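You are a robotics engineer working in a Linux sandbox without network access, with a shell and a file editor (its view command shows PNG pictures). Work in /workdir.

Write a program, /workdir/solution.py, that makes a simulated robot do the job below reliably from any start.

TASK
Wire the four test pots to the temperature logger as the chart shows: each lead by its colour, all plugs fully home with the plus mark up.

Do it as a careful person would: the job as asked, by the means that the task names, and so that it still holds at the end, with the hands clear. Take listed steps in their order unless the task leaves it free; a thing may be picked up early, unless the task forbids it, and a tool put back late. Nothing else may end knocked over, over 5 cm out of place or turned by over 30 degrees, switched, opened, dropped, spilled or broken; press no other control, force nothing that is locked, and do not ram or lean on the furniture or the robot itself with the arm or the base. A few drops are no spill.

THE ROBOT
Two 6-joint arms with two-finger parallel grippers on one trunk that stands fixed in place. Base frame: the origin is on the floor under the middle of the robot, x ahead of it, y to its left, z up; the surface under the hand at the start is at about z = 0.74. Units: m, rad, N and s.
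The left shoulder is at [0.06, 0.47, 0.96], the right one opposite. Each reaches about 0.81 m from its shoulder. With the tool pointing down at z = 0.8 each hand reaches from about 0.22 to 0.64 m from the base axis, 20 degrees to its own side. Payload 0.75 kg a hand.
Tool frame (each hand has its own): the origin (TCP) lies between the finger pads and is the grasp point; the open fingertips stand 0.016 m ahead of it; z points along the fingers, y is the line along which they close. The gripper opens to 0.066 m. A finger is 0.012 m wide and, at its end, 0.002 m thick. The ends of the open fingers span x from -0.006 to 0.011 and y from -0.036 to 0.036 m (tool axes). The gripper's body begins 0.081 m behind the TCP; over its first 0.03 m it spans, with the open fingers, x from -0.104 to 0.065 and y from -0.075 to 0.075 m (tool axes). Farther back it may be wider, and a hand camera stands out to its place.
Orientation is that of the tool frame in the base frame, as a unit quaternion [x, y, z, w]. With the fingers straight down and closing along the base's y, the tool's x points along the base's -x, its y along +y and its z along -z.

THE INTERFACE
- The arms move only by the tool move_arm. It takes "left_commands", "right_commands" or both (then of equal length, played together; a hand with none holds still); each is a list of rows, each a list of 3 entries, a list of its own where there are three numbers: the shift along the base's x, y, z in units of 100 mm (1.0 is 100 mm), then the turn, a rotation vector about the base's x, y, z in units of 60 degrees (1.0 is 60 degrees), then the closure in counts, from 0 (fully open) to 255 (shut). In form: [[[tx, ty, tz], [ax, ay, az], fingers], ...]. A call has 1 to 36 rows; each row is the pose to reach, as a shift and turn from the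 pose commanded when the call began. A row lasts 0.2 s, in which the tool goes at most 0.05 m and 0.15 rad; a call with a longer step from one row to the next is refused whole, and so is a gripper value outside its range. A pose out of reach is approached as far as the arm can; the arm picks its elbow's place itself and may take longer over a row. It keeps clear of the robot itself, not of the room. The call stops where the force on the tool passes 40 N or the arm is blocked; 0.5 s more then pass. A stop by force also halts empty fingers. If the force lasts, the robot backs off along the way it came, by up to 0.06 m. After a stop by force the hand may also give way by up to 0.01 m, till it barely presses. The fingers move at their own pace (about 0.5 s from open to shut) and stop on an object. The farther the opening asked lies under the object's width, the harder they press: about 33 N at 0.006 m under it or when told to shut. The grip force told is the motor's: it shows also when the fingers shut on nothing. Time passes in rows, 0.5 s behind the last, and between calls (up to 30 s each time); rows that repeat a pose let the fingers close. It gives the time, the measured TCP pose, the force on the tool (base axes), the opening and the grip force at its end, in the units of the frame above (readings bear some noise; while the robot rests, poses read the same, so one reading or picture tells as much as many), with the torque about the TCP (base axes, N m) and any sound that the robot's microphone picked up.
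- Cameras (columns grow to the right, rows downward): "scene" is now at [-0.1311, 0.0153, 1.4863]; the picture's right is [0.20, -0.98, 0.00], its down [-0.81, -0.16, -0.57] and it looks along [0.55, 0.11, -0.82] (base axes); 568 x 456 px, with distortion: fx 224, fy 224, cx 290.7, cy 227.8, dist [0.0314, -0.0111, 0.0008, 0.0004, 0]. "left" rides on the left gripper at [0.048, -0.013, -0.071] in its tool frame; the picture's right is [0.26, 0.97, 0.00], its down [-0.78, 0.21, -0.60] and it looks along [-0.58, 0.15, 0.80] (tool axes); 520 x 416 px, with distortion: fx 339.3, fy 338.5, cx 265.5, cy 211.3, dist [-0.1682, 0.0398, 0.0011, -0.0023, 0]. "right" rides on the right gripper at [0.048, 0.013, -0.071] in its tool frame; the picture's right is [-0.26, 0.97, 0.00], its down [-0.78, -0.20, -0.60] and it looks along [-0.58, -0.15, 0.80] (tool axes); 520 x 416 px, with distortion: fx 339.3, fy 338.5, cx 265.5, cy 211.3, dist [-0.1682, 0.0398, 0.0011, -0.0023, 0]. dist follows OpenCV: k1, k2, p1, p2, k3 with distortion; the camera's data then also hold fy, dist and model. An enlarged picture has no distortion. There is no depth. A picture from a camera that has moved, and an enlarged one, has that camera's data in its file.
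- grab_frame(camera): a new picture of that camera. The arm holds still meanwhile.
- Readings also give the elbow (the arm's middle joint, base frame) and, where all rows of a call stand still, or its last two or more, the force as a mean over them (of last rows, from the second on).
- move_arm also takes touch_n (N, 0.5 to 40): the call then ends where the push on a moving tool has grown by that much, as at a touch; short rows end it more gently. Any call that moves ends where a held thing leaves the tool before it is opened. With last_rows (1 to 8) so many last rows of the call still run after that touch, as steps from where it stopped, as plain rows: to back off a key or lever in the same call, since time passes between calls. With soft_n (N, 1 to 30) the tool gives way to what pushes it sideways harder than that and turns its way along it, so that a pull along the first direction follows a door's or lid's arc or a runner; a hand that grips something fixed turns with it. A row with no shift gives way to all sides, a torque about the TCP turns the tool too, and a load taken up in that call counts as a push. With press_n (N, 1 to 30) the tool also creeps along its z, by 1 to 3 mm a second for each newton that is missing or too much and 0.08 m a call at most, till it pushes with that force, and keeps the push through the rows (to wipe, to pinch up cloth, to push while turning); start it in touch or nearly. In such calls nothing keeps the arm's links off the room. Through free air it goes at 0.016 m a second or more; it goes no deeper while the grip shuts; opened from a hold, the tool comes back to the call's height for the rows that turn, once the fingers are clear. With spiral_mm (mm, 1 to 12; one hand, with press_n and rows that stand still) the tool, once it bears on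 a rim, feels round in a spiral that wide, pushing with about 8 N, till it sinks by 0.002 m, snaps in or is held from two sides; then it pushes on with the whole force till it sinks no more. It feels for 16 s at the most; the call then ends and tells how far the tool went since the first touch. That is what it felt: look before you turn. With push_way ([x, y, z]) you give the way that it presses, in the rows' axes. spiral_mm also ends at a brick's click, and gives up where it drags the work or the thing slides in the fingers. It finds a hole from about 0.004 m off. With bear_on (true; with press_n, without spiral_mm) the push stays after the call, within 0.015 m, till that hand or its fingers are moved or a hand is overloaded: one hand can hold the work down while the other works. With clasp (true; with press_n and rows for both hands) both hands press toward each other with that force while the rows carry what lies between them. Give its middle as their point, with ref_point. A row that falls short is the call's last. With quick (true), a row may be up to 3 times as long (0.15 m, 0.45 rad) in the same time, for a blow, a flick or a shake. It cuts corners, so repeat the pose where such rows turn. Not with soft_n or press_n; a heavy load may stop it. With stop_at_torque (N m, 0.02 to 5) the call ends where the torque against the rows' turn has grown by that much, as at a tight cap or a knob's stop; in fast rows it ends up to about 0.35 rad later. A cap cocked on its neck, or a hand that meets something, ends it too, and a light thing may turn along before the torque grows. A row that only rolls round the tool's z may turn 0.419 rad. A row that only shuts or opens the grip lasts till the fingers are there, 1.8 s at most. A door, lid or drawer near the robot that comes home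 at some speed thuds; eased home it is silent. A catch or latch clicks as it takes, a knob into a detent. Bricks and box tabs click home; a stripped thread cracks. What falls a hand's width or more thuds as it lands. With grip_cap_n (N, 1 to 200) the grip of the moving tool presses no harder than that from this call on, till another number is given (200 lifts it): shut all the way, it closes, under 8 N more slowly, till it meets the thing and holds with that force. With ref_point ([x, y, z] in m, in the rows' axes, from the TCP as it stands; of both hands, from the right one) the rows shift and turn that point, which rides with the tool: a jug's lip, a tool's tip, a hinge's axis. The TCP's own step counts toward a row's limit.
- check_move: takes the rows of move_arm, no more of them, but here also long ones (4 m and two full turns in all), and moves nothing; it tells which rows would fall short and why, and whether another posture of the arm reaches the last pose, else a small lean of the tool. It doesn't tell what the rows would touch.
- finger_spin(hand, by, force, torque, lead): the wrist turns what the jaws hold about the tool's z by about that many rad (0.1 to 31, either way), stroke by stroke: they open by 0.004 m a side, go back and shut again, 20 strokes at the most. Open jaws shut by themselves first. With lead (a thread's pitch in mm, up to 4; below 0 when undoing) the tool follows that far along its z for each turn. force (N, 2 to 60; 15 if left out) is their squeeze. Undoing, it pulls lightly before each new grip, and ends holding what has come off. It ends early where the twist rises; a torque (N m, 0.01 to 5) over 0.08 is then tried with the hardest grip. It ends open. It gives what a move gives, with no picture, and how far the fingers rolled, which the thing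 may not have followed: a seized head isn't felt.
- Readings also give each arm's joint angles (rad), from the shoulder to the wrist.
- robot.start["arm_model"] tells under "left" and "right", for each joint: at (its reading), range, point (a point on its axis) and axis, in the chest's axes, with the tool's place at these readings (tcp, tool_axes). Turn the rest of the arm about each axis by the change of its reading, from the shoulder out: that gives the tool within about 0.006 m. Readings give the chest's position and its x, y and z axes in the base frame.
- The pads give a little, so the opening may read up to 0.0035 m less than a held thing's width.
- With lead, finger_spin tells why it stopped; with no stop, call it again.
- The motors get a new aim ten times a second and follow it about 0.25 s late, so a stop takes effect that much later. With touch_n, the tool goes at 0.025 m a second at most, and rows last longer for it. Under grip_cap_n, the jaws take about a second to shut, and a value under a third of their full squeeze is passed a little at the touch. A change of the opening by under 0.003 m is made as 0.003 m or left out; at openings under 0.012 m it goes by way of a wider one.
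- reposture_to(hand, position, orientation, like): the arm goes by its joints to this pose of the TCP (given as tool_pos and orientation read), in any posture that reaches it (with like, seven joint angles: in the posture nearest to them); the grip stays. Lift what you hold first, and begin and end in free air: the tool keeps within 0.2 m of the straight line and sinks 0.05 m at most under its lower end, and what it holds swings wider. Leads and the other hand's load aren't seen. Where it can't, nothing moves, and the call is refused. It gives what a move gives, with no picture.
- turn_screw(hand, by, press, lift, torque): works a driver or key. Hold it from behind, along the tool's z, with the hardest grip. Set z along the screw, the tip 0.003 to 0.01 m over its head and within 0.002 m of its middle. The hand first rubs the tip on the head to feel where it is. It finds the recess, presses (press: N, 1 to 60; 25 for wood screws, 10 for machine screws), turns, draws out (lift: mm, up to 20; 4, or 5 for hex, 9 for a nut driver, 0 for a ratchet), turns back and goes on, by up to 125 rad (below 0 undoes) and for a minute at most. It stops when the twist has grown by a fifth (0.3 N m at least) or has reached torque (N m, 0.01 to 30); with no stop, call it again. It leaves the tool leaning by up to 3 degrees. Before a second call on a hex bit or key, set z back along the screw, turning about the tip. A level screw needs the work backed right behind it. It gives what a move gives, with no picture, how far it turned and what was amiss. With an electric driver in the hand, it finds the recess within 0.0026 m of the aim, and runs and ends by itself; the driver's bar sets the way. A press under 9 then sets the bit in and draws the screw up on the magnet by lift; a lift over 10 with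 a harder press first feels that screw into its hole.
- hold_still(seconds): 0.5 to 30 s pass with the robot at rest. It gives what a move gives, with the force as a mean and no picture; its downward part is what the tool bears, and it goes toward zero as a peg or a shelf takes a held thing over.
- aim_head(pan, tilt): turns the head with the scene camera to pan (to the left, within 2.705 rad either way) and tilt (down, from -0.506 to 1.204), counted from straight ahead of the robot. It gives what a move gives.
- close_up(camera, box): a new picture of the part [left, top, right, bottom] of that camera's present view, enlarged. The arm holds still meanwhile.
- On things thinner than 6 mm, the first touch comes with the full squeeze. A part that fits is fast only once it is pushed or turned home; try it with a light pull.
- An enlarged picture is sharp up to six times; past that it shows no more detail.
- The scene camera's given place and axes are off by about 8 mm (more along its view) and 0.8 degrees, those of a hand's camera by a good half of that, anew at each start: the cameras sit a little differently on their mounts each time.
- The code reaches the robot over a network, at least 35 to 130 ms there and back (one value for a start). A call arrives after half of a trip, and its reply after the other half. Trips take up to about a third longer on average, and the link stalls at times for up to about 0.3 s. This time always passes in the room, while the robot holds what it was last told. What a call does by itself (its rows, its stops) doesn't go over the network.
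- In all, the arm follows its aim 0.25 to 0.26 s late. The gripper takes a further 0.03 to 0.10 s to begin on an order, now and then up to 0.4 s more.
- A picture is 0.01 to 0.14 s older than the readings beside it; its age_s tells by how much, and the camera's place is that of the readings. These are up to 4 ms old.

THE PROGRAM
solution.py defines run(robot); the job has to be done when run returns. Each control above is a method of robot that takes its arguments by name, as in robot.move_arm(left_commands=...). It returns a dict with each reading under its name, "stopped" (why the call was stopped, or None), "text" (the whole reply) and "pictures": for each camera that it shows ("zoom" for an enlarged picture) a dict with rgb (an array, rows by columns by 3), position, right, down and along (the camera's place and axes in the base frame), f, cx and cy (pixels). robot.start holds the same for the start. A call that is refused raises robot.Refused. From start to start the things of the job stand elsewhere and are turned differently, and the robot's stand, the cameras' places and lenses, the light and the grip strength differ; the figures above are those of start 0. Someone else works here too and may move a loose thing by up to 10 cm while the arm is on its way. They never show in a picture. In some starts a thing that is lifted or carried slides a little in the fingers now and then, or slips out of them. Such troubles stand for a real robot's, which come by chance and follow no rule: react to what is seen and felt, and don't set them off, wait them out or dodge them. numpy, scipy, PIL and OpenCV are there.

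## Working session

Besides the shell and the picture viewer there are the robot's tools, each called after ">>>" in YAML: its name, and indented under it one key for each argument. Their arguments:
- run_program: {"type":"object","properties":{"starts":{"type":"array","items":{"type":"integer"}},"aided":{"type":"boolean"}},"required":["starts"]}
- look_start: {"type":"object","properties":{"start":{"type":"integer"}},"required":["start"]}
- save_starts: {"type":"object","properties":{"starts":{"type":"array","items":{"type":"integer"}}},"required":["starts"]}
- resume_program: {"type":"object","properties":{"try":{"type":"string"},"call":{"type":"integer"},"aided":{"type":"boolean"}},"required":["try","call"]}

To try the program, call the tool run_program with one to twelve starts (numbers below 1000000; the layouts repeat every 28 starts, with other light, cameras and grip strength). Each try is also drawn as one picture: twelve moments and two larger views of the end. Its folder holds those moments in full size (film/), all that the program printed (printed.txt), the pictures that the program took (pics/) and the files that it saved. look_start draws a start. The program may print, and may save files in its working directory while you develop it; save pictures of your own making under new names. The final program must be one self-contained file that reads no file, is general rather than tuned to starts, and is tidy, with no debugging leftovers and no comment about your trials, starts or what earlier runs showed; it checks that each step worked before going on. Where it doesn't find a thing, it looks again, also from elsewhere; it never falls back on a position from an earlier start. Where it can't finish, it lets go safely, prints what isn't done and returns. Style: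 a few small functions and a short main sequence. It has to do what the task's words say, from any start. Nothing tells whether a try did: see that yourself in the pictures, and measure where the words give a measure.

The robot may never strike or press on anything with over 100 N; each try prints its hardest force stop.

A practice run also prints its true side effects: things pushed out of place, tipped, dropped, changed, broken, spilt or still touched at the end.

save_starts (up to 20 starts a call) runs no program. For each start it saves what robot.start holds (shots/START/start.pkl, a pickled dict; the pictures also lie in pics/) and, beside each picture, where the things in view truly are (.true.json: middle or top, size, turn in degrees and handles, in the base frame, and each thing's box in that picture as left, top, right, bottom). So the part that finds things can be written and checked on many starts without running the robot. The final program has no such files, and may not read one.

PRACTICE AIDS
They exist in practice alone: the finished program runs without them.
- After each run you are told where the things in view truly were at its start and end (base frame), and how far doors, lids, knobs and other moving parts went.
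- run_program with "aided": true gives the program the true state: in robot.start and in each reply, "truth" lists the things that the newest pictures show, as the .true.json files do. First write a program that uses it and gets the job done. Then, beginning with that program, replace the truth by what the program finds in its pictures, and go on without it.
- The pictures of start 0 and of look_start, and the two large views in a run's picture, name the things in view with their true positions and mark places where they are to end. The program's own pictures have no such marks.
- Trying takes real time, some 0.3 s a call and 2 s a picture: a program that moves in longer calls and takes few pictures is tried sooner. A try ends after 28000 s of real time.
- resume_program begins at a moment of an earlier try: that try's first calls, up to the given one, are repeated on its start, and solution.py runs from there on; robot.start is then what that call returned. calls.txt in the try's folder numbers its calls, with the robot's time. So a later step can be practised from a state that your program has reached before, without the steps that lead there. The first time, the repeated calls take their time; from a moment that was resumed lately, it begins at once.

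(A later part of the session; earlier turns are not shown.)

>>> run_program:
  starts: [0,1,2,3,4,5,6,7,8,9,10,11]

```text
start 0: the program ran to its end; ended at 29 s after 19 calls; force stops 0; side effects: none; picture: runs/016_start0/film.png
truly, at the start (base frame, m): yellow lead middle [0.346, 0.286, 0.742]; yellow plug middle [0.456, 0.306, 0.746], turned -98.0 degrees; yellow plug middle [0.446, 0.237, 0.746], turned -98.0 degrees; green lead middle [0.266, -0.255, 0.742]; green plug middle [0.352, -0.184, 0.746], turned -69.0 degrees; green plug middle [0.378, -0.249, 0.746], turned -69.0 degrees; orange lead middle [0.263, 0.395, 0.743]; orange plug middle [0.344, 0.465, 0.746], turned -60.0 degrees; orange plug middle [0.355, 0.433, 0.746], turned -52.0 degrees; purple lead middle [0.365, 0.081, 0.742]; purple plug middle [0.476, 0.094, 0.746], turned -102.0 degrees; purple plug middle [0.462, 0.026, 0.746], turned -102.0 degrees
truly, at the end (base frame, m): yellow lead middle [0.346, 0.286, 0.742]; yellow plug middle [0.456, 0.306, 0.746], turned -98.0 degrees; yellow plug middle [0.446, 0.237, 0.746], turned -98.0 degrees; green lead middle [0.266, -0.255, 0.742]; green plug middle [0.352, -0.184, 0.746], turned -69.0 degrees; green plug middle [0.378, -0.249, 0.746], turned -69.0 degrees; orange lead middle [0.263, 0.395, 0.743]; orange plug middle [0.344, 0.465, 0.746], turned -60.0 degrees; orange plug middle [0.355, 0.433, 0.746], turned -52.0 degrees; purple lead middle [0.365, 0.081, 0.742]; purple plug middle [0.476, 0.094, 0.746], turned -102.0 degrees; purple plug middle [0.462, 0.026, 0.746], turned -102.0 degrees

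start 1: the program ran to its end; ended at 30 s after 19 calls; force stops 0; side effects: none; picture: runs/016_start1/film.png
truly, at the start (base frame, m): yellow lead middle [0.281, 0.156, 0.742]; yellow plug middle [0.392, 0.154, 0.746], turned -109.0 degrees; yellow plug middle [0.369, 0.088, 0.746], turned -109.0 degrees; green lead middle [0.252, -0.281, 0.742]; green plug middle [0.339, -0.211, 0.746], turned -70.0 degrees; green plug middle [0.364, -0.276, 0.746], turned -70.0 degrees; orange lead middle [0.234, 0.322, 0.74]; orange plug middle [0.34, 0.358, 0.746], turned -89.0 degrees; orange plug middle [0.341, 0.288, 0.746], turned -89.0 degrees; purple lead middle [0.359, -0.112, 0.742]; purple plug middle [0.445, -0.086, 0.746], turned -65.0 degrees; purple plug middle [0.475, -0.15, 0.746], turned -65.0 degrees
truly, at the end (base frame, m): yellow lead middle [0.281, 0.156, 0.742]; yellow plug middle [0.392, 0.154, 0.746], turned -109.0 degrees; yellow plug middle [0.369, 0.088, 0.746], turned -109.0 degrees; green lead middle [0.252, -0.281, 0.742]; green plug middle [0.339, -0.211, 0.746], turned -70.0 degrees; green plug middle [0.364, -0.276, 0.746], turned -70.0 degrees; orange lead middle [0.234, 0.322, 0.74]; orange plug middle [0.34, 0.358, 0.746], turned -89.0 degrees; orange plug middle [0.341, 0.288, 0.746], turned -89.0 degrees; purple lead middle [0.359, -0.112, 0.742]; purple plug middle [0.445, -0.086, 0.746], turned -65.0 degrees; purple plug middle [0.475, -0.15, 0.746], turned -65.0 degrees

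start 2: the program ran to its end; ended at 31 s after 19 calls; force stops 0; side effects: none; picture: runs/016_start2/film.png
truly, at the start (base frame, m): yellow lead middle [0.321, 0.152, 0.742]; yellow plug middle [0.424, 0.196, 0.746], turned -85.0 degrees; yellow plug middle [0.43, 0.126, 0.746], turned -85.0 degrees; green lead middle [0.301, -0.284, 0.743]; green plug middle [0.413, -0.288, 0.746], turned -110.0 degrees; green plug middle [0.389, -0.353, 0.746], turned -110.0 degrees; orange lead middle [0.254, 0.356, 0.742]; orange plug middle [0.365, 0.351, 0.746], turned -111.0 degrees; orange plug middle [0.34, 0.285, 0.746], turned -111.0 degrees; purple lead middle [0.343, -0.147, 0.743]; purple plug middle [0.432, -0.079, 0.746], turned -72.0 degrees; purple plug middle [0.454, -0.146, 0.746], turned -72.0 degrees
truly, at the end (base frame, m): yellow lead middle [0.321, 0.152, 0.742]; yellow plug middle [0.424, 0.196, 0.746], turned -85.0 degrees; yellow plug middle [0.43, 0.126, 0.746], turned -85.0 degrees; green lead middle [0.301, -0.284, 0.743]; green plug middle [0.413, -0.288, 0.746], turned -110.0 degrees; green plug middle [0.389, -0.353, 0.746], turned -110.0 degrees; orange lead middle [0.254, 0.356, 0.742]; orange plug middle [0.365, 0.351, 0.746], turned -111.0 degrees; orange plug middle [0.34, 0.285, 0.746], turned -111.0 degrees; purple lead middle [0.343, -0.147, 0.743]; purple plug middle [0.432, -0.079, 0.746], turned -72.0 degrees; purple plug middle [0.454, -0.146, 0.746], turned -72.0 degrees

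start 3: the program ran to its end; ended at 30 s after 19 calls; force stops 0; side effects: none; picture: runs/016_start3/film.png
truly, at the start (base frame, m): yellow lead middle [0.382, 0.254, 0.743]; yellow plug middle [0.492, 0.279, 0.746], turned -95.0 degrees; yellow plug middle [0.481, 0.211, 0.746], turned -91.0 degrees; green lead middle [0.278, -0.241, 0.742]; green plug middle [0.383, -0.201, 0.746], turned -88.0 degrees; green plug middle [0.385, -0.271, 0.746], turned -88.0 degrees; orange lead middle [0.35, 0.359, 0.743]; orange plug middle [0.427, 0.435, 0.746], turned -66.0 degrees; orange plug middle [0.467, 0.373, 0.747], turned -67.0 degrees; purple lead middle [0.32, -0.047, 0.742]; purple plug middle [0.43, -0.068, 0.746], turned -119.0 degrees; purple plug middle [0.396, -0.129, 0.746], turned -119.0 degrees
truly, at the end (base frame, m): yellow lead middle [0.382, 0.254, 0.743]; yellow plug middle [0.492, 0.279, 0.746], turned -95.0 degrees; yellow plug middle [0.481, 0.211, 0.746], turned -91.0 degrees; green lead middle [0.278, -0.241, 0.742]; green plug middle [0.383, -0.201, 0.746], turned -88.0 degrees; green plug middle [0.385, -0.271, 0.746], turned -88.0 degrees; orange lead middle [0.35, 0.359, 0.743]; orange plug middle [0.427, 0.435, 0.746], turned -66.0 degrees; orange plug middle [0.467, 0.373, 0.747], turned -67.0 degrees; purple lead middle [0.32, -0.047, 0.742]; purple plug middle [0.43, -0.068, 0.746], turned -119.0 degrees; purple plug middle [0.396, -0.129, 0.746], turned -119.0 degrees

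start 4: the program ran to its end; ended at 29 s after 19 calls; force stops 0; side effects: none; picture: runs/016_start4/film.png
truly, at the start (base frame, m): yellow lead middle [0.353, 0.098, 0.743]; yellow plug middle [0.462, 0.12, 0.746], turned -97.0 degrees; yellow plug middle [0.454, 0.05, 0.746], turned -98.0 degrees; green lead middle [0.261, -0.271, 0.742]; green plug middle [0.362, -0.223, 0.746], turned -83.0 degrees; green plug middle [0.37, -0.293, 0.746], turned -83.0 degrees; orange lead middle [0.248, 0.368, 0.742]; orange plug middle [0.359, 0.37, 0.746], turned -107.0 degrees; orange plug middle [0.339, 0.303, 0.746], turned -107.0 degrees; purple lead middle [0.328, -0.051, 0.743]; purple plug middle [0.439, -0.038, 0.746], turned -101.0 degrees; purple plug middle [0.426, -0.106, 0.746], turned -101.0 degrees
truly, at the end (base frame, m): yellow lead middle [0.353, 0.098, 0.743]; yellow plug middle [0.462, 0.12, 0.746], turned -97.0 degrees; yellow plug middle [0.454, 0.05, 0.746], turned -98.0 degrees; green lead middle [0.261, -0.271, 0.742]; green plug middle [0.362, -0.223, 0.746], turned -83.0 degrees; green plug middle [0.37, -0.293, 0.746], turned -83.0 degrees; orange lead middle [0.248, 0.368, 0.742]; orange plug middle [0.359, 0.37, 0.746], turned -107.0 degrees; orange plug middle [0.339, 0.303, 0.746], turned -107.0 degrees; purple lead middle [0.328, -0.051, 0.743]; purple plug middle [0.439, -0.038, 0.746], turned -101.0 degrees; purple plug middle [0.426, -0.106, 0.746], turned -101.0 degrees

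start 5: the program ran to its end; ended at 30 s after 19 calls; force stops 0; side effects: none; picture: runs/016_start5/film.png
truly, at the start (base frame, m): yellow lead middle [0.345, 0.069, 0.744]; yellow plug middle [0.455, 0.09, 0.746], turned -99.0 degrees; yellow plug middle [0.444, 0.02, 0.746], turned -94.0 degrees; green lead middle [0.292, -0.332, 0.742]; green plug middle [0.393, -0.285, 0.746], turned -84.0 degrees; green plug middle [0.401, -0.354, 0.746], turned -84.0 degrees; orange lead middle [0.318, 0.273, 0.742]; orange plug middle [0.426, 0.303, 0.746], turned -92.0 degrees; orange plug middle [0.423, 0.233, 0.746], turned -92.0 degrees; purple lead middle [0.287, -0.051, 0.742]; purple plug middle [0.399, -0.069, 0.746], turned -117.0 degrees; purple plug middle [0.367, -0.131, 0.746], turned -116.0 degrees
truly, at the end (base frame, m): yellow lead middle [0.345, 0.069, 0.744]; yellow plug middle [0.455, 0.09, 0.746], turned -99.0 degrees; yellow plug middle [0.444, 0.02, 0.746], turned -94.0 degrees; green lead middle [0.292, -0.332, 0.742]; green plug middle [0.393, -0.285, 0.746], turned -84.0 degrees; green plug middle [0.401, -0.354, 0.746], turned -84.0 degrees; orange lead middle [0.318, 0.273, 0.742]; orange plug middle [0.426, 0.303, 0.746], turned -92.0 degrees; orange plug middle [0.423, 0.233, 0.746], turned -92.0 degrees; purple lead middle [0.287, -0.051, 0.742]; purple plug middle [0.399, -0.069, 0.746], turned -117.0 degrees; purple plug middle [0.367, -0.131, 0.746], turned -116.0 degrees

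start 6: the program ran to its end; ended at 29 s after 19 calls; force stops 0; side effects: none; picture: runs/016_start6/film.png
truly, at the start (base frame, m): yellow lead middle [0.31, 0.157, 0.744]; yellow plug middle [0.422, 0.167, 0.746], turned -103.0 degrees; yellow plug middle [0.406, 0.099, 0.746], turned -104.0 degrees; green lead middle [0.304, -0.376, 0.742]; green plug middle [0.391, -0.306, 0.746], turned -70.0 degrees; green plug middle [0.415, -0.372, 0.746], turned -70.0 degrees; orange lead middle [0.342, 0.303, 0.742]; orange plug middle [0.454, 0.292, 0.746], turned -114.0 degrees; orange plug middle [0.425, 0.228, 0.746], turned -114.0 degrees; purple lead middle [0.32, -0.18, 0.742]; purple plug middle [0.414, -0.121, 0.746], turned -76.0 degrees; purple plug middle [0.431, -0.189, 0.746], turned -76.0 degrees
truly, at the end (base frame, m): yellow lead middle [0.31, 0.157, 0.744]; yellow plug middle [0.422, 0.167, 0.746], turned -103.0 degrees; yellow plug middle [0.406, 0.099, 0.746], turned -104.0 degrees; green lead middle [0.304, -0.376, 0.742]; green plug middle [0.391, -0.306, 0.746], turned -70.0 degrees; green plug middle [0.415, -0.372, 0.746], turned -70.0 degrees; orange lead middle [0.342, 0.303, 0.742]; orange plug middle [0.454, 0.292, 0.746], turned -114.0 degrees; orange plug middle [0.425, 0.228, 0.746], turned -114.0 degrees; purple lead middle [0.32, -0.18, 0.742]; purple plug middle [0.414, -0.121, 0.746], turned -76.0 degrees; purple plug middle [0.431, -0.189, 0.746], turned -76.0 degrees
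the socket's holes are not in view

start 7: the program ran to its end; ended at 30 s after 19 calls; force stops 0; side effects: none; picture: runs/016_start7/film.png
truly, at the start (base frame, m): yellow lead middle [0.339, 0.0, 0.743]; yellow plug middle [0.401, 0.092, 0.746], turned -55.0 degrees; yellow plug middle [0.449, 0.039, 0.746], turned -55.0 degrees; green lead middle [0.324, -0.336, 0.742]; green plug middle [0.392, -0.248, 0.746], turned -56.0 degrees; green plug middle [0.431, -0.306, 0.746], turned -56.0 degrees; orange lead middle [0.383, 0.266, 0.742]; orange plug middle [0.459, 0.348, 0.746], turned -61.0 degrees; orange plug middle [0.492, 0.286, 0.746], turned -61.0 degrees; purple lead middle [0.376, -0.104, 0.743]; purple plug middle [0.486, -0.068, 0.746], turned -86.0 degrees; purple plug middle [0.48, -0.135, 0.746], turned -88.0 degrees
truly, at the end (base frame, m): yellow lead middle [0.339, 0.0, 0.743]; yellow plug middle [0.401, 0.092, 0.746], turned -55.0 degrees; yellow plug middle [0.449, 0.039, 0.746], turned -55.0 degrees; green lead middle [0.324, -0.336, 0.742]; green plug middle [0.392, -0.248, 0.746], turned -56.0 degrees; green plug middle [0.431, -0.306, 0.746], turned -56.0 degrees; orange lead middle [0.383, 0.266, 0.742]; orange plug middle [0.459, 0.348, 0.746], turned -61.0 degrees; orange plug middle [0.492, 0.286, 0.746], turned -61.0 degrees; purple lead middle [0.376, -0.104, 0.743]; purple plug middle [0.486, -0.068, 0.746], turned -86.0 degrees; purple plug middle [0.48, -0.135, 0.746], turned -88.0 degrees

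start 8: the program ran to its end; ended at 30 s after 19 calls; force stops 0; side effects: none; picture: runs/016_start8/film.png
truly, at the start (base frame, m): yellow lead middle [0.335, 0.161, 0.742]; yellow plug middle [0.445, 0.186, 0.746], turned -97.0 degrees; yellow plug middle [0.436, 0.116, 0.746], turned -97.0 degrees; green lead middle [0.372, -0.164, 0.742]; green plug middle [0.478, -0.196, 0.746], turned -125.0 degrees; green plug middle [0.438, -0.253, 0.746], turned -125.0 degrees; orange lead middle [0.257, 0.318, 0.742]; orange plug middle [0.365, 0.346, 0.746], turned -94.0 degrees; orange plug middle [0.361, 0.276, 0.746], turned -94.0 degrees; purple lead middle [0.301, -0.005, 0.743]; purple plug middle [0.406, 0.037, 0.746], turned -87.0 degrees; purple plug middle [0.409, -0.033, 0.746], turned -88.0 degrees
truly, at the end (base frame, m): yellow lead middle [0.335, 0.161, 0.742]; yellow plug middle [0.445, 0.186, 0.746], turned -97.0 degrees; yellow plug middle [0.436, 0.116, 0.746], turned -97.0 degrees; green lead middle [0.372, -0.164, 0.742]; green plug middle [0.478, -0.196, 0.746], turned -125.0 degrees; green plug middle [0.438, -0.253, 0.746], turned -125.0 degrees; orange lead middle [0.257, 0.318, 0.742]; orange plug middle [0.365, 0.346, 0.746], turned -94.0 degrees; orange plug middle [0.361, 0.276, 0.746], turned -94.0 degrees; purple lead middle [0.301, -0.005, 0.743]; purple plug middle [0.406, 0.037, 0.746], turned -87.0 degrees; purple plug middle [0.409, -0.033, 0.746], turned -88.0 degrees

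start 9: the program ran to its end; ended at 31 s after 19 calls; force stops 0; side effects: none; picture: runs/016_start9/film.png
truly, at the start (base frame, m): yellow lead middle [0.283, 0.196, 0.743]; yellow plug middle [0.392, 0.221, 0.747], turned -95.0 degrees; yellow plug middle [0.385, 0.151, 0.746], turned -95.0 degrees; green lead middle [0.371, -0.392, 0.742]; green plug middle [0.438, -0.303, 0.746], turned -55.0 degrees; green plug middle [0.478, -0.36, 0.746], turned -55.0 degrees; orange lead middle [0.319, 0.346, 0.743]; orange plug middle [0.411, 0.409, 0.746], turned -74.0 degrees; orange plug middle [0.431, 0.342, 0.746], turned -74.0 degrees; purple lead middle [0.269, -0.051, 0.742]; purple plug middle [0.38, -0.04, 0.746], turned -102.0 degrees; purple plug middle [0.365, -0.108, 0.746], turned -102.0 degrees
truly, at the end (base frame, m): yellow lead middle [0.283, 0.196, 0.743]; yellow plug middle [0.392, 0.221, 0.747], turned -95.0 degrees; yellow plug middle [0.385, 0.151, 0.746], turned -95.0 degrees; green lead middle [0.371, -0.392, 0.742]; green plug middle [0.438, -0.303, 0.746], turned -55.0 degrees; green plug middle [0.478, -0.36, 0.746], turned -55.0 degrees; orange lead middle [0.319, 0.346, 0.743]; orange plug middle [0.411, 0.409, 0.746], turned -74.0 degrees; orange plug middle [0.431, 0.342, 0.746], turned -74.0 degrees; purple lead middle [0.269, -0.051, 0.742]; purple plug middle [0.38, -0.04, 0.746], turned -102.0 degrees; purple plug middle [0.365, -0.108, 0.746], turned -102.0 degrees

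start 10: the program ran to its end; ended at 30 s after 19 calls; force stops 0; side effects: none; picture: runs/016_start10/film.png
truly, at the start (base frame, m): yellow lead middle [0.331, 0.071, 0.743]; yellow plug middle [0.414, 0.147, 0.746], turned -66.0 degrees; yellow plug middle [0.442, 0.083, 0.746], turned -66.0 degrees; green lead middle [0.257, -0.274, 0.742]; green plug middle [0.358, -0.225, 0.746], turned -83.0 degrees; green plug middle [0.366, -0.295, 0.746], turned -83.0 degrees; orange lead middle [0.313, 0.401, 0.742]; orange plug middle [0.424, 0.416, 0.746], turned -101.0 degrees; orange plug middle [0.411, 0.348, 0.746], turned -101.0 degrees; purple lead middle [0.308, -0.008, 0.743]; purple plug middle [0.415, 0.024, 0.747], turned -91.0 degrees; purple plug middle [0.414, -0.046, 0.746], turned -91.0 degrees
truly, at the end (base frame, m): yellow lead middle [0.331, 0.071, 0.743]; yellow plug middle [0.414, 0.147, 0.746], turned -66.0 degrees; yellow plug middle [0.442, 0.083, 0.746], turned -66.0 degrees; green lead middle [0.257, -0.274, 0.742]; green plug middle [0.358, -0.225, 0.746], turned -83.0 degrees; green plug middle [0.366, -0.295, 0.746], turned -83.0 degrees; orange lead middle [0.313, 0.401, 0.742]; orange plug middle [0.424, 0.416, 0.746], turned -101.0 degrees; orange plug middle [0.411, 0.348, 0.746], turned -101.0 degrees; purple lead middle [0.308, -0.008, 0.743]; purple plug middle [0.415, 0.024, 0.747], turned -91.0 degrees; purple plug middle [0.414, -0.046, 0.746], turned -91.0 degrees

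start 11: the program ran to its end; ended at 30 s after 19 calls; force stops 0; side effects: none; picture: runs/016_start11/film.png
truly, at the start (base frame, m): yellow lead middle [0.331, 0.1, 0.745]; yellow plug middle [0.449, 0.112, 0.746], turned -99.0 degrees; yellow plug middle [0.424, 0.044, 0.747], turned -103.0 degrees; green lead middle [0.333, -0.26, 0.742]; green plug middle [0.4, -0.171, 0.746], turned -55.0 degrees; green plug middle [0.44, -0.228, 0.746], turned -55.0 degrees; orange lead middle [0.316, 0.235, 0.742]; orange plug middle [0.405, 0.304, 0.746], turned -71.0 degrees; orange plug middle [0.429, 0.238, 0.746], turned -70.0 degrees; purple lead middle [0.35, -0.047, 0.742]; purple plug middle [0.452, -0.004, 0.746], turned -87.0 degrees; purple plug middle [0.458, -0.074, 0.746], turned -85.0 degrees
truly, at the end (base frame, m): yellow lead middle [0.331, 0.1, 0.745]; yellow plug middle [0.449, 0.112, 0.746], turned -99.0 degrees; yellow plug middle [0.424, 0.044, 0.747], turned -103.0 degrees; green lead middle [0.333, -0.26, 0.742]; green plug middle [0.4, -0.171, 0.746], turned -55.0 degrees; green plug middle [0.44, -0.228, 0.746], turned -55.0 degrees; orange lead middle [0.316, 0.235, 0.742]; orange plug middle [0.405, 0.304, 0.746], turned -71.0 degrees; orange plug middle [0.429, 0.238, 0.746], turned -70.0 degrees; purple lead middle [0.35, -0.047, 0.742]; purple plug middle [0.452, -0.004, 0.746], turned -87.0 degrees; purple plug middle [0.458, -0.074, 0.746], turned -85.0 degrees
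```

>>> run_program:
  starts: [12,13,14,15,16,17,18,19,20,21,22,23]

```text
start 12: the program ran to its end; ended at 31 s after 19 calls; force stops 0; side effects: none; picture: runs/017_start12/film.png
truly, at the start (base frame, m): yellow lead middle [0.258, 0.158, 0.744]; yellow plug middle [0.363, 0.192, 0.746], turned -88.0 degrees; yellow plug middle [0.364, 0.122, 0.746], turned -89.0 degrees; green lead middle [0.263, -0.296, 0.742]; green plug middle [0.344, -0.22, 0.746], turned -65.0 degrees; green plug middle [0.373, -0.284, 0.746], turned -65.0 degrees; orange lead middle [0.23, 0.335, 0.739]; orange plug middle [0.335, 0.364, 0.746], turned -92.0 degrees; orange plug middle [0.337, 0.288, 0.746], turned -94.0 degrees; purple lead middle [0.344, -0.052, 0.742]; purple plug middle [0.455, -0.061, 0.746], turned -113.0 degrees; purple plug middle [0.428, -0.126, 0.746], turned -113.0 degrees
truly, at the end (base frame, m): yellow lead middle [0.258, 0.158, 0.744]; yellow plug middle [0.363, 0.192, 0.746], turned -88.0 degrees; yellow plug middle [0.364, 0.122, 0.746], turned -89.0 degrees; green lead middle [0.263, -0.296, 0.742]; green plug middle [0.344, -0.22, 0.746], turned -65.0 degrees; green plug middle [0.373, -0.284, 0.746], turned -65.0 degrees; orange lead middle [0.23, 0.335, 0.739]; orange plug middle [0.335, 0.364, 0.746], turned -92.0 degrees; orange plug middle [0.337, 0.288, 0.746], turned -94.0 degrees; purple lead middle [0.344, -0.052, 0.742]; purple plug middle [0.455, -0.061, 0.746], turned -113.0 degrees; purple plug middle [0.428, -0.126, 0.746], turned -113.0 degrees

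start 13: the program ran to its end; ended at 31 s after 19 calls; force stops 0; side effects: none; picture: runs/017_start13/film.png
truly, at the start (base frame, m): yellow lead middle [0.322, 0.278, 0.744]; yellow plug middle [0.434, 0.254, 0.746], turned -115.0 degrees; yellow plug middle [0.395, 0.197, 0.746], turned -123.0 degrees; green lead middle [0.264, -0.228, 0.742]; green plug middle [0.372, -0.253, 0.746], turned -121.0 degrees; green plug middle [0.336, -0.312, 0.746], turned -121.0 degrees; orange lead middle [0.344, 0.451, 0.743]; orange plug middle [0.456, 0.465, 0.746], turned -102.0 degrees; orange plug middle [0.436, 0.394, 0.746], turned -98.0 degrees; purple lead middle [0.31, -0.123, 0.742]; purple plug middle [0.422, -0.117, 0.746], turned -105.0 degrees; purple plug middle [0.404, -0.184, 0.746], turned -105.0 degrees
truly, at the end (base frame, m): yellow lead middle [0.322, 0.278, 0.744]; yellow plug middle [0.434, 0.254, 0.746], turned -115.0 degrees; yellow plug middle [0.395, 0.197, 0.746], turned -123.0 degrees; green lead middle [0.264, -0.228, 0.742]; green plug middle [0.372, -0.253, 0.746], turned -121.0 degrees; green plug middle [0.336, -0.312, 0.746], turned -121.0 degrees; orange lead middle [0.344, 0.451, 0.743]; orange plug middle [0.456, 0.465, 0.746], turned -102.0 degrees; orange plug middle [0.436, 0.394, 0.746], turned -98.0 degrees; purple lead middle [0.31, -0.123, 0.742]; purple plug middle [0.422, -0.117, 0.746], turned -105.0 degrees; purple plug middle [0.404, -0.184, 0.746], turned -105.0 degrees

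start 14: the program ran to its end; ended at 29 s after 19 calls; force stops 0; side effects: none; picture: runs/017_start14/film.png
truly, at the start (base frame, m): yellow lead middle [0.297, 0.155, 0.744]; yellow plug middle [0.403, 0.188, 0.746], turned -91.0 degrees; yellow plug middle [0.402, 0.119, 0.747], turned -92.0 degrees; green lead middle [0.317, -0.308, 0.742]; green plug middle [0.42, -0.265, 0.746], turned -86.0 degrees; green plug middle [0.425, -0.335, 0.746], turned -86.0 degrees; orange lead middle [0.367, 0.494, 0.742]; orange plug middle [0.475, 0.465, 0.746], turned -123.0 degrees; orange plug middle [0.437, 0.407, 0.746], turned -123.0 degrees; purple lead middle [0.324, 0.007, 0.742]; purple plug middle [0.433, 0.03, 0.746], turned -96.0 degrees; purple plug middle [0.426, -0.039, 0.746], turned -96.0 degrees
truly, at the end (base frame, m): yellow lead middle [0.297, 0.155, 0.744]; yellow plug middle [0.403, 0.188, 0.746], turned -91.0 degrees; yellow plug middle [0.402, 0.119, 0.747], turned -92.0 degrees; green lead middle [0.317, -0.308, 0.742]; green plug middle [0.42, -0.265, 0.746], turned -86.0 degrees; green plug middle [0.425, -0.335, 0.746], turned -86.0 degrees; orange lead middle [0.367, 0.494, 0.742]; orange plug middle [0.475, 0.465, 0.746], turned -123.0 degrees; orange plug middle [0.437, 0.407, 0.746], turned -123.0 degrees; purple lead middle [0.324, 0.007, 0.742]; purple plug middle [0.433, 0.03, 0.746], turned -96.0 degrees; purple plug middle [0.426, -0.039, 0.746], turned -96.0 degrees

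start 15: the program ran to its end; ended at 30 s after 19 calls; force stops 0; side effects: none; picture: runs/017_start15/film.png
truly, at the start (base frame, m): yellow lead middle [0.255, 0.041, 0.743]; yellow plug middle [0.332, 0.123, 0.746], turned -62.0 degrees; yellow plug middle [0.375, 0.048, 0.747], turned -69.0 degrees; green lead middle [0.347, -0.275, 0.742]; green plug middle [0.448, -0.228, 0.746], turned -83.0 degrees; green plug middle [0.456, -0.297, 0.746], turned -83.0 degrees; orange lead middle [0.361, 0.343, 0.742]; orange plug middle [0.469, 0.37, 0.746], turned -94.0 degrees; orange plug middle [0.464, 0.301, 0.746], turned -94.0 degrees; purple lead middle [0.304, -0.072, 0.742]; purple plug middle [0.406, -0.026, 0.746], turned -84.0 degrees; purple plug middle [0.413, -0.095, 0.746], turned -84.0 degrees
truly, at the end (base frame, m): yellow lead middle [0.255, 0.041, 0.743]; yellow plug middle [0.332, 0.123, 0.746], turned -62.0 degrees; yellow plug middle [0.375, 0.048, 0.747], turned -69.0 degrees; green lead middle [0.347, -0.275, 0.742]; green plug middle [0.448, -0.228, 0.746], turned -83.0 degrees; green plug middle [0.456, -0.297, 0.746], turned -83.0 degrees; orange lead middle [0.361, 0.343, 0.742]; orange plug middle [0.469, 0.37, 0.746], turned -94.0 degrees; orange plug middle [0.464, 0.301, 0.746], turned -94.0 degrees; purple lead middle [0.304, -0.072, 0.742]; purple plug middle [0.406, -0.026, 0.746], turned -84.0 degrees; purple plug middle [0.413, -0.095, 0.746], turned -84.0 degrees

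start 16: the program ran to its end; ended at 29 s after 19 calls; force stops 0; side effects: none; picture: runs/017_start16/film.png
truly, at the start (base frame, m): yellow lead middle [0.295, 0.184, 0.742]; yellow plug middle [0.403, 0.209, 0.746], turned -95.0 degrees; yellow plug middle [0.397, 0.14, 0.746], turned -95.0 degrees; green lead middle [0.322, -0.377, 0.742]; green plug middle [0.41, -0.327, 0.746], turned -81.0 degrees; green plug middle [0.443, -0.386, 0.746], turned -80.0 degrees; orange lead middle [0.301, 0.378, 0.742]; orange plug middle [0.404, 0.421, 0.746], turned -86.0 degrees; orange plug middle [0.409, 0.351, 0.746], turned -86.0 degrees; purple lead middle [0.372, -0.219, 0.742]; purple plug middle [0.457, -0.152, 0.746], turned -69.0 degrees; purple plug middle [0.484, -0.214, 0.746], turned -73.0 degrees
truly, at the end (base frame, m): yellow lead middle [0.295, 0.184, 0.742]; yellow plug middle [0.403, 0.209, 0.746], turned -95.0 degrees; yellow plug middle [0.397, 0.14, 0.746], turned -95.0 degrees; green lead middle [0.322, -0.377, 0.742]; green plug middle [0.41, -0.327, 0.746], turned -81.0 degrees; green plug middle [0.443, -0.386, 0.746], turned -80.0 degrees; orange lead middle [0.301, 0.378, 0.742]; orange plug middle [0.404, 0.421, 0.746], turned -86.0 degrees; orange plug middle [0.409, 0.351, 0.746], turned -86.0 degrees; purple lead middle [0.372, -0.219, 0.742]; purple plug middle [0.457, -0.152, 0.746], turned -69.0 degrees; purple plug middle [0.484, -0.214, 0.746], turned -73.0 degrees

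start 17: the program ran to its end; ended at 30 s after 19 calls; force stops 0; side effects: none; picture: runs/017_start17/film.png
truly, at the start (base frame, m): yellow lead middle [0.338, 0.21, 0.743]; yellow plug middle [0.403, 0.3, 0.746], turned -54.0 degrees; yellow plug middle [0.444, 0.243, 0.746], turned -54.0 degrees; green lead middle [0.355, -0.249, 0.742]; green plug middle [0.465, -0.228, 0.746], turned -98.0 degrees; green plug middle [0.455, -0.298, 0.746], turned -98.0 degrees; orange lead middle [0.313, 0.432, 0.742]; orange plug middle [0.424, 0.437, 0.746], turned -106.0 degrees; orange plug middle [0.405, 0.369, 0.746], turned -106.0 degrees; purple lead middle [0.364, 0.142, 0.743]; purple plug middle [0.474, 0.13, 0.746], turned -115.0 degrees; purple plug middle [0.445, 0.066, 0.746], turned -115.0 degrees
truly, at the end (base frame, m): yellow lead middle [0.338, 0.21, 0.743]; yellow plug middle [0.403, 0.3, 0.746], turned -54.0 degrees; yellow plug middle [0.444, 0.243, 0.746], turned -54.0 degrees; green lead middle [0.355, -0.249, 0.742]; green plug middle [0.465, -0.228, 0.746], turned -98.0 degrees; green plug middle [0.455, -0.298, 0.746], turned -98.0 degrees; orange lead middle [0.313, 0.432, 0.742]; orange plug middle [0.424, 0.437, 0.746], turned -106.0 degrees; orange plug middle [0.405, 0.369, 0.746], turned -106.0 degrees; purple lead middle [0.364, 0.142, 0.743]; purple plug middle [0.474, 0.13, 0.746], turned -115.0 degrees; purple plug middle [0.445, 0.066, 0.746], turned -115.0 degrees

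start 18: the program ran to its end; ended at 29 s after 19 calls; force stops 0; side effects: none; picture: runs/017_start18/film.png
truly, at the start (base frame, m): yellow lead middle [0.271, 0.189, 0.743]; yellow plug middle [0.381, 0.204, 0.747], turned -97.0 degrees; yellow plug middle [0.369, 0.137, 0.746], turned -99.0 degrees; green lead middle [0.26, -0.351, 0.742]; green plug middle [0.348, -0.282, 0.746], turned -70.0 degrees; green plug middle [0.371, -0.348, 0.746], turned -70.0 degrees; orange lead middle [0.294, 0.3, 0.743]; orange plug middle [0.4, 0.342, 0.746], turned -88.0 degrees; orange plug middle [0.402, 0.272, 0.746], turned -88.0 degrees; purple lead middle [0.29, 0.065, 0.745]; purple plug middle [0.409, 0.046, 0.746], turned -128.0 degrees; purple plug middle [0.366, -0.009, 0.746], turned -128.0 degrees
truly, at the end (base frame, m): yellow lead middle [0.271, 0.189, 0.743]; yellow plug middle [0.381, 0.204, 0.747], turned -97.0 degrees; yellow plug middle [0.369, 0.137, 0.746], turned -99.0 degrees; green lead middle [0.26, -0.351, 0.742]; green plug middle [0.348, -0.282, 0.746], turned -70.0 degrees; green plug middle [0.371, -0.348, 0.746], turned -70.0 degrees; orange lead middle [0.294, 0.3, 0.743]; orange plug middle [0.4, 0.342, 0.746], turned -88.0 degrees; orange plug middle [0.402, 0.272, 0.746], turned -88.0 degrees; purple lead middle [0.29, 0.065, 0.745]; purple plug middle [0.409, 0.046, 0.746], turned -128.0 degrees; purple plug middle [0.366, -0.009, 0.746], turned -128.0 degrees

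start 19: the program ran to its end; ended at 31 s after 19 calls; force stops 0; side effects: none; picture: runs/017_start19/film.png
truly, at the start (base frame, m): yellow lead middle [0.319, 0.12, 0.744]; yellow plug middle [0.433, 0.144, 0.746], turned -96.0 degrees; yellow plug middle [0.419, 0.066, 0.747], turned -100.0 degrees; green lead middle [0.37, -0.402, 0.742]; green plug middle [0.463, -0.341, 0.746], turned -75.0 degrees; green plug middle [0.481, -0.408, 0.746], turned -75.0 degrees; orange lead middle [0.346, 0.331, 0.742]; orange plug middle [0.45, 0.373, 0.746], turned -87.0 degrees; orange plug middle [0.454, 0.303, 0.746], turned -87.0 degrees; purple lead middle [0.315, -0.002, 0.742]; purple plug middle [0.428, 0.005, 0.746], turned -103.0 degrees; purple plug middle [0.41, -0.062, 0.746], turned -103.0 degrees
truly, at the end (base frame, m): yellow lead middle [0.319, 0.12, 0.744]; yellow plug middle [0.433, 0.144, 0.746], turned -96.0 degrees; yellow plug middle [0.419, 0.066, 0.747], turned -100.0 degrees; green lead middle [0.37, -0.402, 0.742]; green plug middle [0.463, -0.341, 0.746], turned -75.0 degrees; green plug middle [0.481, -0.408, 0.746], turned -75.0 degrees; orange lead middle [0.346, 0.331, 0.742]; orange plug middle [0.45, 0.373, 0.746], turned -87.0 degrees; orange plug middle [0.454, 0.303, 0.746], turned -87.0 degrees; purple lead middle [0.315, -0.002, 0.742]; purple plug middle [0.428, 0.005, 0.746], turned -103.0 degrees; purple plug middle [0.41, -0.062, 0.746], turned -103.0 degrees

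start 20: the program ran to its end; ended at 29 s after 19 calls; force stops 0; side effects: none; picture: runs/017_start20/film.png
truly, at the start (base frame, m): yellow lead middle [0.346, 0.195, 0.742]; yellow plug middle [0.454, 0.17, 0.746], turned -122.0 degrees; yellow plug middle [0.417, 0.11, 0.746], turned -122.0 degrees; green lead middle [0.299, -0.244, 0.744]; green plug middle [0.408, -0.269, 0.747], turned -122.0 degrees; green plug middle [0.371, -0.328, 0.746], turned -121.0 degrees; orange lead middle [0.28, 0.354, 0.742]; orange plug middle [0.391, 0.368, 0.746], turned -101.0 degrees; orange plug middle [0.377, 0.3, 0.746], turned -101.0 degrees; purple lead middle [0.369, -0.126, 0.742]; purple plug middle [0.479, -0.107, 0.746], turned -98.0 degrees; purple plug middle [0.469, -0.177, 0.746], turned -98.0 degrees
truly, at the end (base frame, m): yellow lead middle [0.346, 0.195, 0.742]; yellow plug middle [0.454, 0.17, 0.746], turned -122.0 degrees; yellow plug middle [0.417, 0.11, 0.746], turned -122.0 degrees; green lead middle [0.299, -0.244, 0.744]; green plug middle [0.408, -0.269, 0.747], turned -122.0 degrees; green plug middle [0.371, -0.328, 0.746], turned -121.0 degrees; orange lead middle [0.28, 0.354, 0.742]; orange plug middle [0.391, 0.368, 0.746], turned -101.0 degrees; orange plug middle [0.377, 0.3, 0.746], turned -101.0 degrees; purple lead middle [0.369, -0.126, 0.742]; purple plug middle [0.479, -0.107, 0.746], turned -98.0 degrees; purple plug middle [0.469, -0.177, 0.746], turned -98.0 degrees

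start 21: the program ran to its end; ended at 30 s after 19 calls; force stops 0; side effects: none; picture: runs/017_start21/film.png
truly, at the start (base frame, m): yellow lead middle [0.283, 0.165, 0.742]; yellow plug middle [0.391, 0.193, 0.746], turned -94.0 degrees; yellow plug middle [0.387, 0.123, 0.746], turned -94.0 degrees; green lead middle [0.315, -0.264, 0.742]; green plug middle [0.384, -0.177, 0.746], turned -57.0 degrees; green plug middle [0.422, -0.235, 0.746], turned -57.0 degrees; orange lead middle [0.357, 0.379, 0.742]; orange plug middle [0.46, 0.422, 0.746], turned -86.0 degrees; orange plug middle [0.466, 0.352, 0.746], turned -86.0 degrees; purple lead middle [0.358, -0.081, 0.742]; purple plug middle [0.464, -0.049, 0.746], turned -88.0 degrees; purple plug middle [0.467, -0.119, 0.746], turned -88.0 degrees
truly, at the end (base frame, m): yellow lead middle [0.283, 0.165, 0.742]; yellow plug middle [0.391, 0.193, 0.746], turned -94.0 degrees; yellow plug middle [0.387, 0.123, 0.746], turned -94.0 degrees; green lead middle [0.315, -0.264, 0.742]; green plug middle [0.384, -0.177, 0.746], turned -57.0 degrees; green plug middle [0.422, -0.235, 0.746], turned -57.0 degrees; orange lead middle [0.357, 0.379, 0.742]; orange plug middle [0.46, 0.422, 0.746], turned -86.0 degrees; orange plug middle [0.466, 0.352, 0.746], turned -86.0 degrees; purple lead middle [0.358, -0.081, 0.742]; purple plug middle [0.464, -0.049, 0.746], turned -88.0 degrees; purple plug middle [0.467, -0.119, 0.746], turned -88.0 degrees

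start 22: the program ran to its end; ended at 31 s after 19 calls; force stops 0; side effects: none; picture: runs/017_start22/film.png
truly, at the start (base frame, m): yellow lead middle [0.313, 0.22, 0.742]; yellow plug middle [0.424, 0.208, 0.746], turned -115.0 degrees; yellow plug middle [0.395, 0.144, 0.746], turned -115.0 degrees; green lead middle [0.34, -0.273, 0.742]; green plug middle [0.427, -0.204, 0.746], turned -70.0 degrees; green plug middle [0.451, -0.27, 0.746], turned -70.0 degrees; orange lead middle [0.328, 0.428, 0.742]; orange plug middle [0.439, 0.437, 0.746], turned -104.0 degrees; orange plug middle [0.422, 0.369, 0.746], turned -104.0 degrees; purple lead middle [0.341, -0.056, 0.742]; purple plug middle [0.453, -0.063, 0.746], turned -112.0 degrees; purple plug middle [0.427, -0.128, 0.746], turned -112.0 degrees
truly, at the end (base frame, m): yellow lead middle [0.313, 0.22, 0.742]; yellow plug middle [0.424, 0.208, 0.746], turned -115.0 degrees; yellow plug middle [0.395, 0.144, 0.746], turned -115.0 degrees; green lead middle [0.34, -0.273, 0.742]; green plug middle [0.427, -0.204, 0.746], turned -70.0 degrees; green plug middle [0.451, -0.27, 0.746], turned -70.0 degrees; orange lead middle [0.328, 0.428, 0.742]; orange plug middle [0.439, 0.437, 0.746], turned -104.0 degrees; orange plug middle [0.422, 0.369, 0.746], turned -104.0 degrees; purple lead middle [0.341, -0.056, 0.742]; purple plug middle [0.453, -0.063, 0.746], turned -112.0 degrees; purple plug middle [0.427, -0.128, 0.746], turned -112.0 degrees

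start 23: the program ran to its end; ended at 30 s after 19 calls; force stops 0; side effects: none; picture: runs/017_start23/film.png
truly, at the start (base frame, m): yellow lead middle [0.341, 0.173, 0.742]; yellow plug middle [0.452, 0.169, 0.746], turned -111.0 degrees; yellow plug middle [0.428, 0.103, 0.746], turned -111.0 degrees; green lead middle [0.316, -0.211, 0.742]; green plug middle [0.427, -0.214, 0.746], turned -110.0 degrees; green plug middle [0.403, -0.28, 0.746], turned -110.0 degrees; orange lead middle [0.366, 0.437, 0.742]; orange plug middle [0.477, 0.454, 0.746], turned -99.0 degrees; orange plug middle [0.465, 0.385, 0.746], turned -99.0 degrees; purple lead middle [0.338, 0.006, 0.743]; purple plug middle [0.444, 0.037, 0.746], turned -92.0 degrees; purple plug middle [0.442, -0.033, 0.746], turned -92.0 degrees
truly, at the end (base frame, m): yellow lead middle [0.341, 0.173, 0.742]; yellow plug middle [0.452, 0.169, 0.746], turned -111.0 degrees; yellow plug middle [0.428, 0.103, 0.746], turned -111.0 degrees; green lead middle [0.316, -0.211, 0.742]; green plug middle [0.427, -0.214, 0.746], turned -110.0 degrees; green plug middle [0.403, -0.28, 0.746], turned -110.0 degrees; orange lead middle [0.366, 0.437, 0.742]; orange plug middle [0.477, 0.454, 0.746], turned -99.0 degrees; orange plug middle [0.465, 0.385, 0.746], turned -99.0 degrees; purple lead middle [0.338, 0.006, 0.743]; purple plug middle [0.444, 0.037, 0.746], turned -92.0 degrees; purple plug middle [0.442, -0.033, 0.746], turned -92.0 degrees
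```

>>> run_program:
  starts: [24,25,26,27]

```text
start 24: the program ran to its end; ended at 31 s after 19 calls; force stops 0; side effects: none; picture: runs/018_start24/film.png
truly, at the start (base frame, m): yellow lead middle [0.271, 0.269, 0.742]; yellow plug middle [0.369, 0.321, 0.746], turned -80.0 degrees; yellow plug middle [0.381, 0.253, 0.746], turned -80.0 degrees; green lead middle [0.262, -0.178, 0.742]; green plug middle [0.361, -0.126, 0.746], turned -81.0 degrees; green plug middle [0.372, -0.195, 0.746], turned -81.0 degrees; orange lead middle [0.312, 0.574, 0.742]; orange plug middle [0.418, 0.539, 0.746], turned -127.0 degrees; orange plug middle [0.376, 0.483, 0.746], turned -127.0 degrees; purple lead middle [0.286, 0.097, 0.743]; purple plug middle [0.381, 0.156, 0.746], turned -78.0 degrees; purple plug middle [0.398, 0.088, 0.746], turned -77.0 degrees; wiring chart middle [0.764, 0.098, 0.903], turned -89.0 degrees
truly, at the end (base frame, m): yellow lead middle [0.271, 0.269, 0.742]; yellow plug middle [0.369, 0.321, 0.746], turned -80.0 degrees; yellow plug middle [0.381, 0.253, 0.746], turned -80.0 degrees; green lead middle [0.262, -0.178, 0.742]; green plug middle [0.361, -0.126, 0.746], turned -81.0 degrees; green plug middle [0.372, -0.195, 0.746], turned -81.0 degrees; orange lead middle [0.312, 0.574, 0.742]; orange plug middle [0.418, 0.539, 0.746], turned -127.0 degrees; orange plug middle [0.376, 0.483, 0.746], turned -127.0 degrees; purple lead middle [0.286, 0.097, 0.743]; purple plug middle [0.381, 0.156, 0.746], turned -78.0 degrees; purple plug middle [0.398, 0.088, 0.746], turned -77.0 degrees

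start 25: the program ran to its end; ended at 31 s after 19 calls; force stops 0; side effects: none; picture: runs/018_start25/film.png
truly, at the start (base frame, m): yellow lead middle [0.345, 0.065, 0.743]; yellow plug middle [0.452, 0.099, 0.746], turned -90.0 degrees; yellow plug middle [0.451, 0.029, 0.747], turned -90.0 degrees; green lead middle [0.249, -0.315, 0.742]; green plug middle [0.361, -0.313, 0.746], turned -107.0 degrees; green plug middle [0.34, -0.38, 0.746], turned -107.0 degrees; orange lead middle [0.289, 0.262, 0.742]; orange plug middle [0.401, 0.256, 0.746], turned -111.0 degrees; orange plug middle [0.375, 0.191, 0.746], turned -111.0 degrees; purple lead middle [0.349, -0.069, 0.743]; purple plug middle [0.46, -0.073, 0.746], turned -111.0 degrees; purple plug middle [0.436, -0.138, 0.746], turned -111.0 degrees
truly, at the end (base frame, m): yellow lead middle [0.345, 0.065, 0.743]; yellow plug middle [0.452, 0.099, 0.746], turned -90.0 degrees; yellow plug middle [0.451, 0.029, 0.747], turned -90.0 degrees; green lead middle [0.249, -0.315, 0.742]; green plug middle [0.361, -0.313, 0.746], turned -107.0 degrees; green plug middle [0.34, -0.38, 0.746], turned -107.0 degrees; orange lead middle [0.289, 0.262, 0.742]; orange plug middle [0.401, 0.256, 0.746], turned -111.0 degrees; orange plug middle [0.375, 0.191, 0.746], turned -111.0 degrees; purple lead middle [0.349, -0.069, 0.743]; purple plug middle [0.46, -0.073, 0.746], turned -111.0 degrees; purple plug middle [0.436, -0.138, 0.746], turned -111.0 degrees

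start 26: the program ran to its end; ended at 31 s after 19 calls; force stops 0; side effects: none; picture: runs/018_start26/film.png
truly, at the start (base frame, m): yellow lead middle [0.365, 0.16, 0.742]; yellow plug middle [0.474, 0.135, 0.746], turned -121.0 degrees; yellow plug middle [0.438, 0.075, 0.746], turned -121.0 degrees; green lead middle [0.282, -0.299, 0.743]; green plug middle [0.382, -0.256, 0.746], turned -85.0 degrees; green plug middle [0.391, -0.325, 0.746], turned -84.0 degrees; orange lead middle [0.399, 0.464, 0.742]; orange plug middle [0.506, 0.432, 0.746], turned -125.0 degrees; orange plug middle [0.466, 0.375, 0.746], turned -125.0 degrees; purple lead middle [0.283, -0.139, 0.743]; purple plug middle [0.38, -0.083, 0.746], turned -78.0 degrees; purple plug middle [0.395, -0.151, 0.746], turned -79.0 degrees
truly, at the end (base frame, m): yellow lead middle [0.365, 0.16, 0.742]; yellow plug middle [0.474, 0.135, 0.746], turned -121.0 degrees; yellow plug middle [0.438, 0.075, 0.746], turned -121.0 degrees; green lead middle [0.282, -0.299, 0.743]; green plug middle [0.382, -0.256, 0.746], turned -85.0 degrees; green plug middle [0.391, -0.325, 0.746], turned -84.0 degrees; orange lead middle [0.399, 0.464, 0.742]; orange plug middle [0.506, 0.432, 0.746], turned -125.0 degrees; orange plug middle [0.466, 0.375, 0.746], turned -125.0 degrees; purple lead middle [0.283, -0.139, 0.743]; purple plug middle [0.38, -0.083, 0.746], turned -78.0 degrees; purple plug middle [0.395, -0.151, 0.746], turned -79.0 degrees

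start 27: the program ran to its end; ended at 30 s after 19 calls; force stops 0; side effects: none; picture: runs/018_start27/film.png
truly, at the start (base frame, m): yellow lead middle [0.278, 0.213, 0.742]; yellow plug middle [0.387, 0.189, 0.746], turned -121.0 degrees; yellow plug middle [0.351, 0.129, 0.746], turned -121.0 degrees; green lead middle [0.326, -0.31, 0.742]; green plug middle [0.436, -0.291, 0.746], turned -99.0 degrees; green plug middle [0.426, -0.36, 0.746], turned -99.0 degrees; orange lead middle [0.235, 0.335, 0.74]; orange plug middle [0.331, 0.394, 0.746], turned -77.0 degrees; orange plug middle [0.345, 0.324, 0.747], turned -74.0 degrees; purple lead middle [0.333, 0.086, 0.742]; purple plug middle [0.442, 0.062, 0.746], turned -121.0 degrees; purple plug middle [0.406, 0.002, 0.746], turned -121.0 degrees
truly, at the end (base frame, m): yellow lead middle [0.278, 0.213, 0.742]; yellow plug middle [0.387, 0.189, 0.746], turned -121.0 degrees; yellow plug middle [0.351, 0.129, 0.746], turned -121.0 degrees; green lead middle [0.326, -0.31, 0.742]; green plug middle [0.436, -0.291, 0.746], turned -99.0 degrees; green plug middle [0.426, -0.36, 0.746], turned -99.0 degrees; orange lead middle [0.235, 0.335, 0.74]; orange plug middle [0.331, 0.394, 0.746], turned -77.0 degrees; orange plug middle [0.345, 0.324, 0.747], turned -74.0 degrees; purple lead middle [0.333, 0.086, 0.742]; purple plug middle [0.442, 0.062, 0.746], turned -121.0 degrees; purple plug middle [0.406, 0.002, 0.746], turned -121.0 degrees
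```

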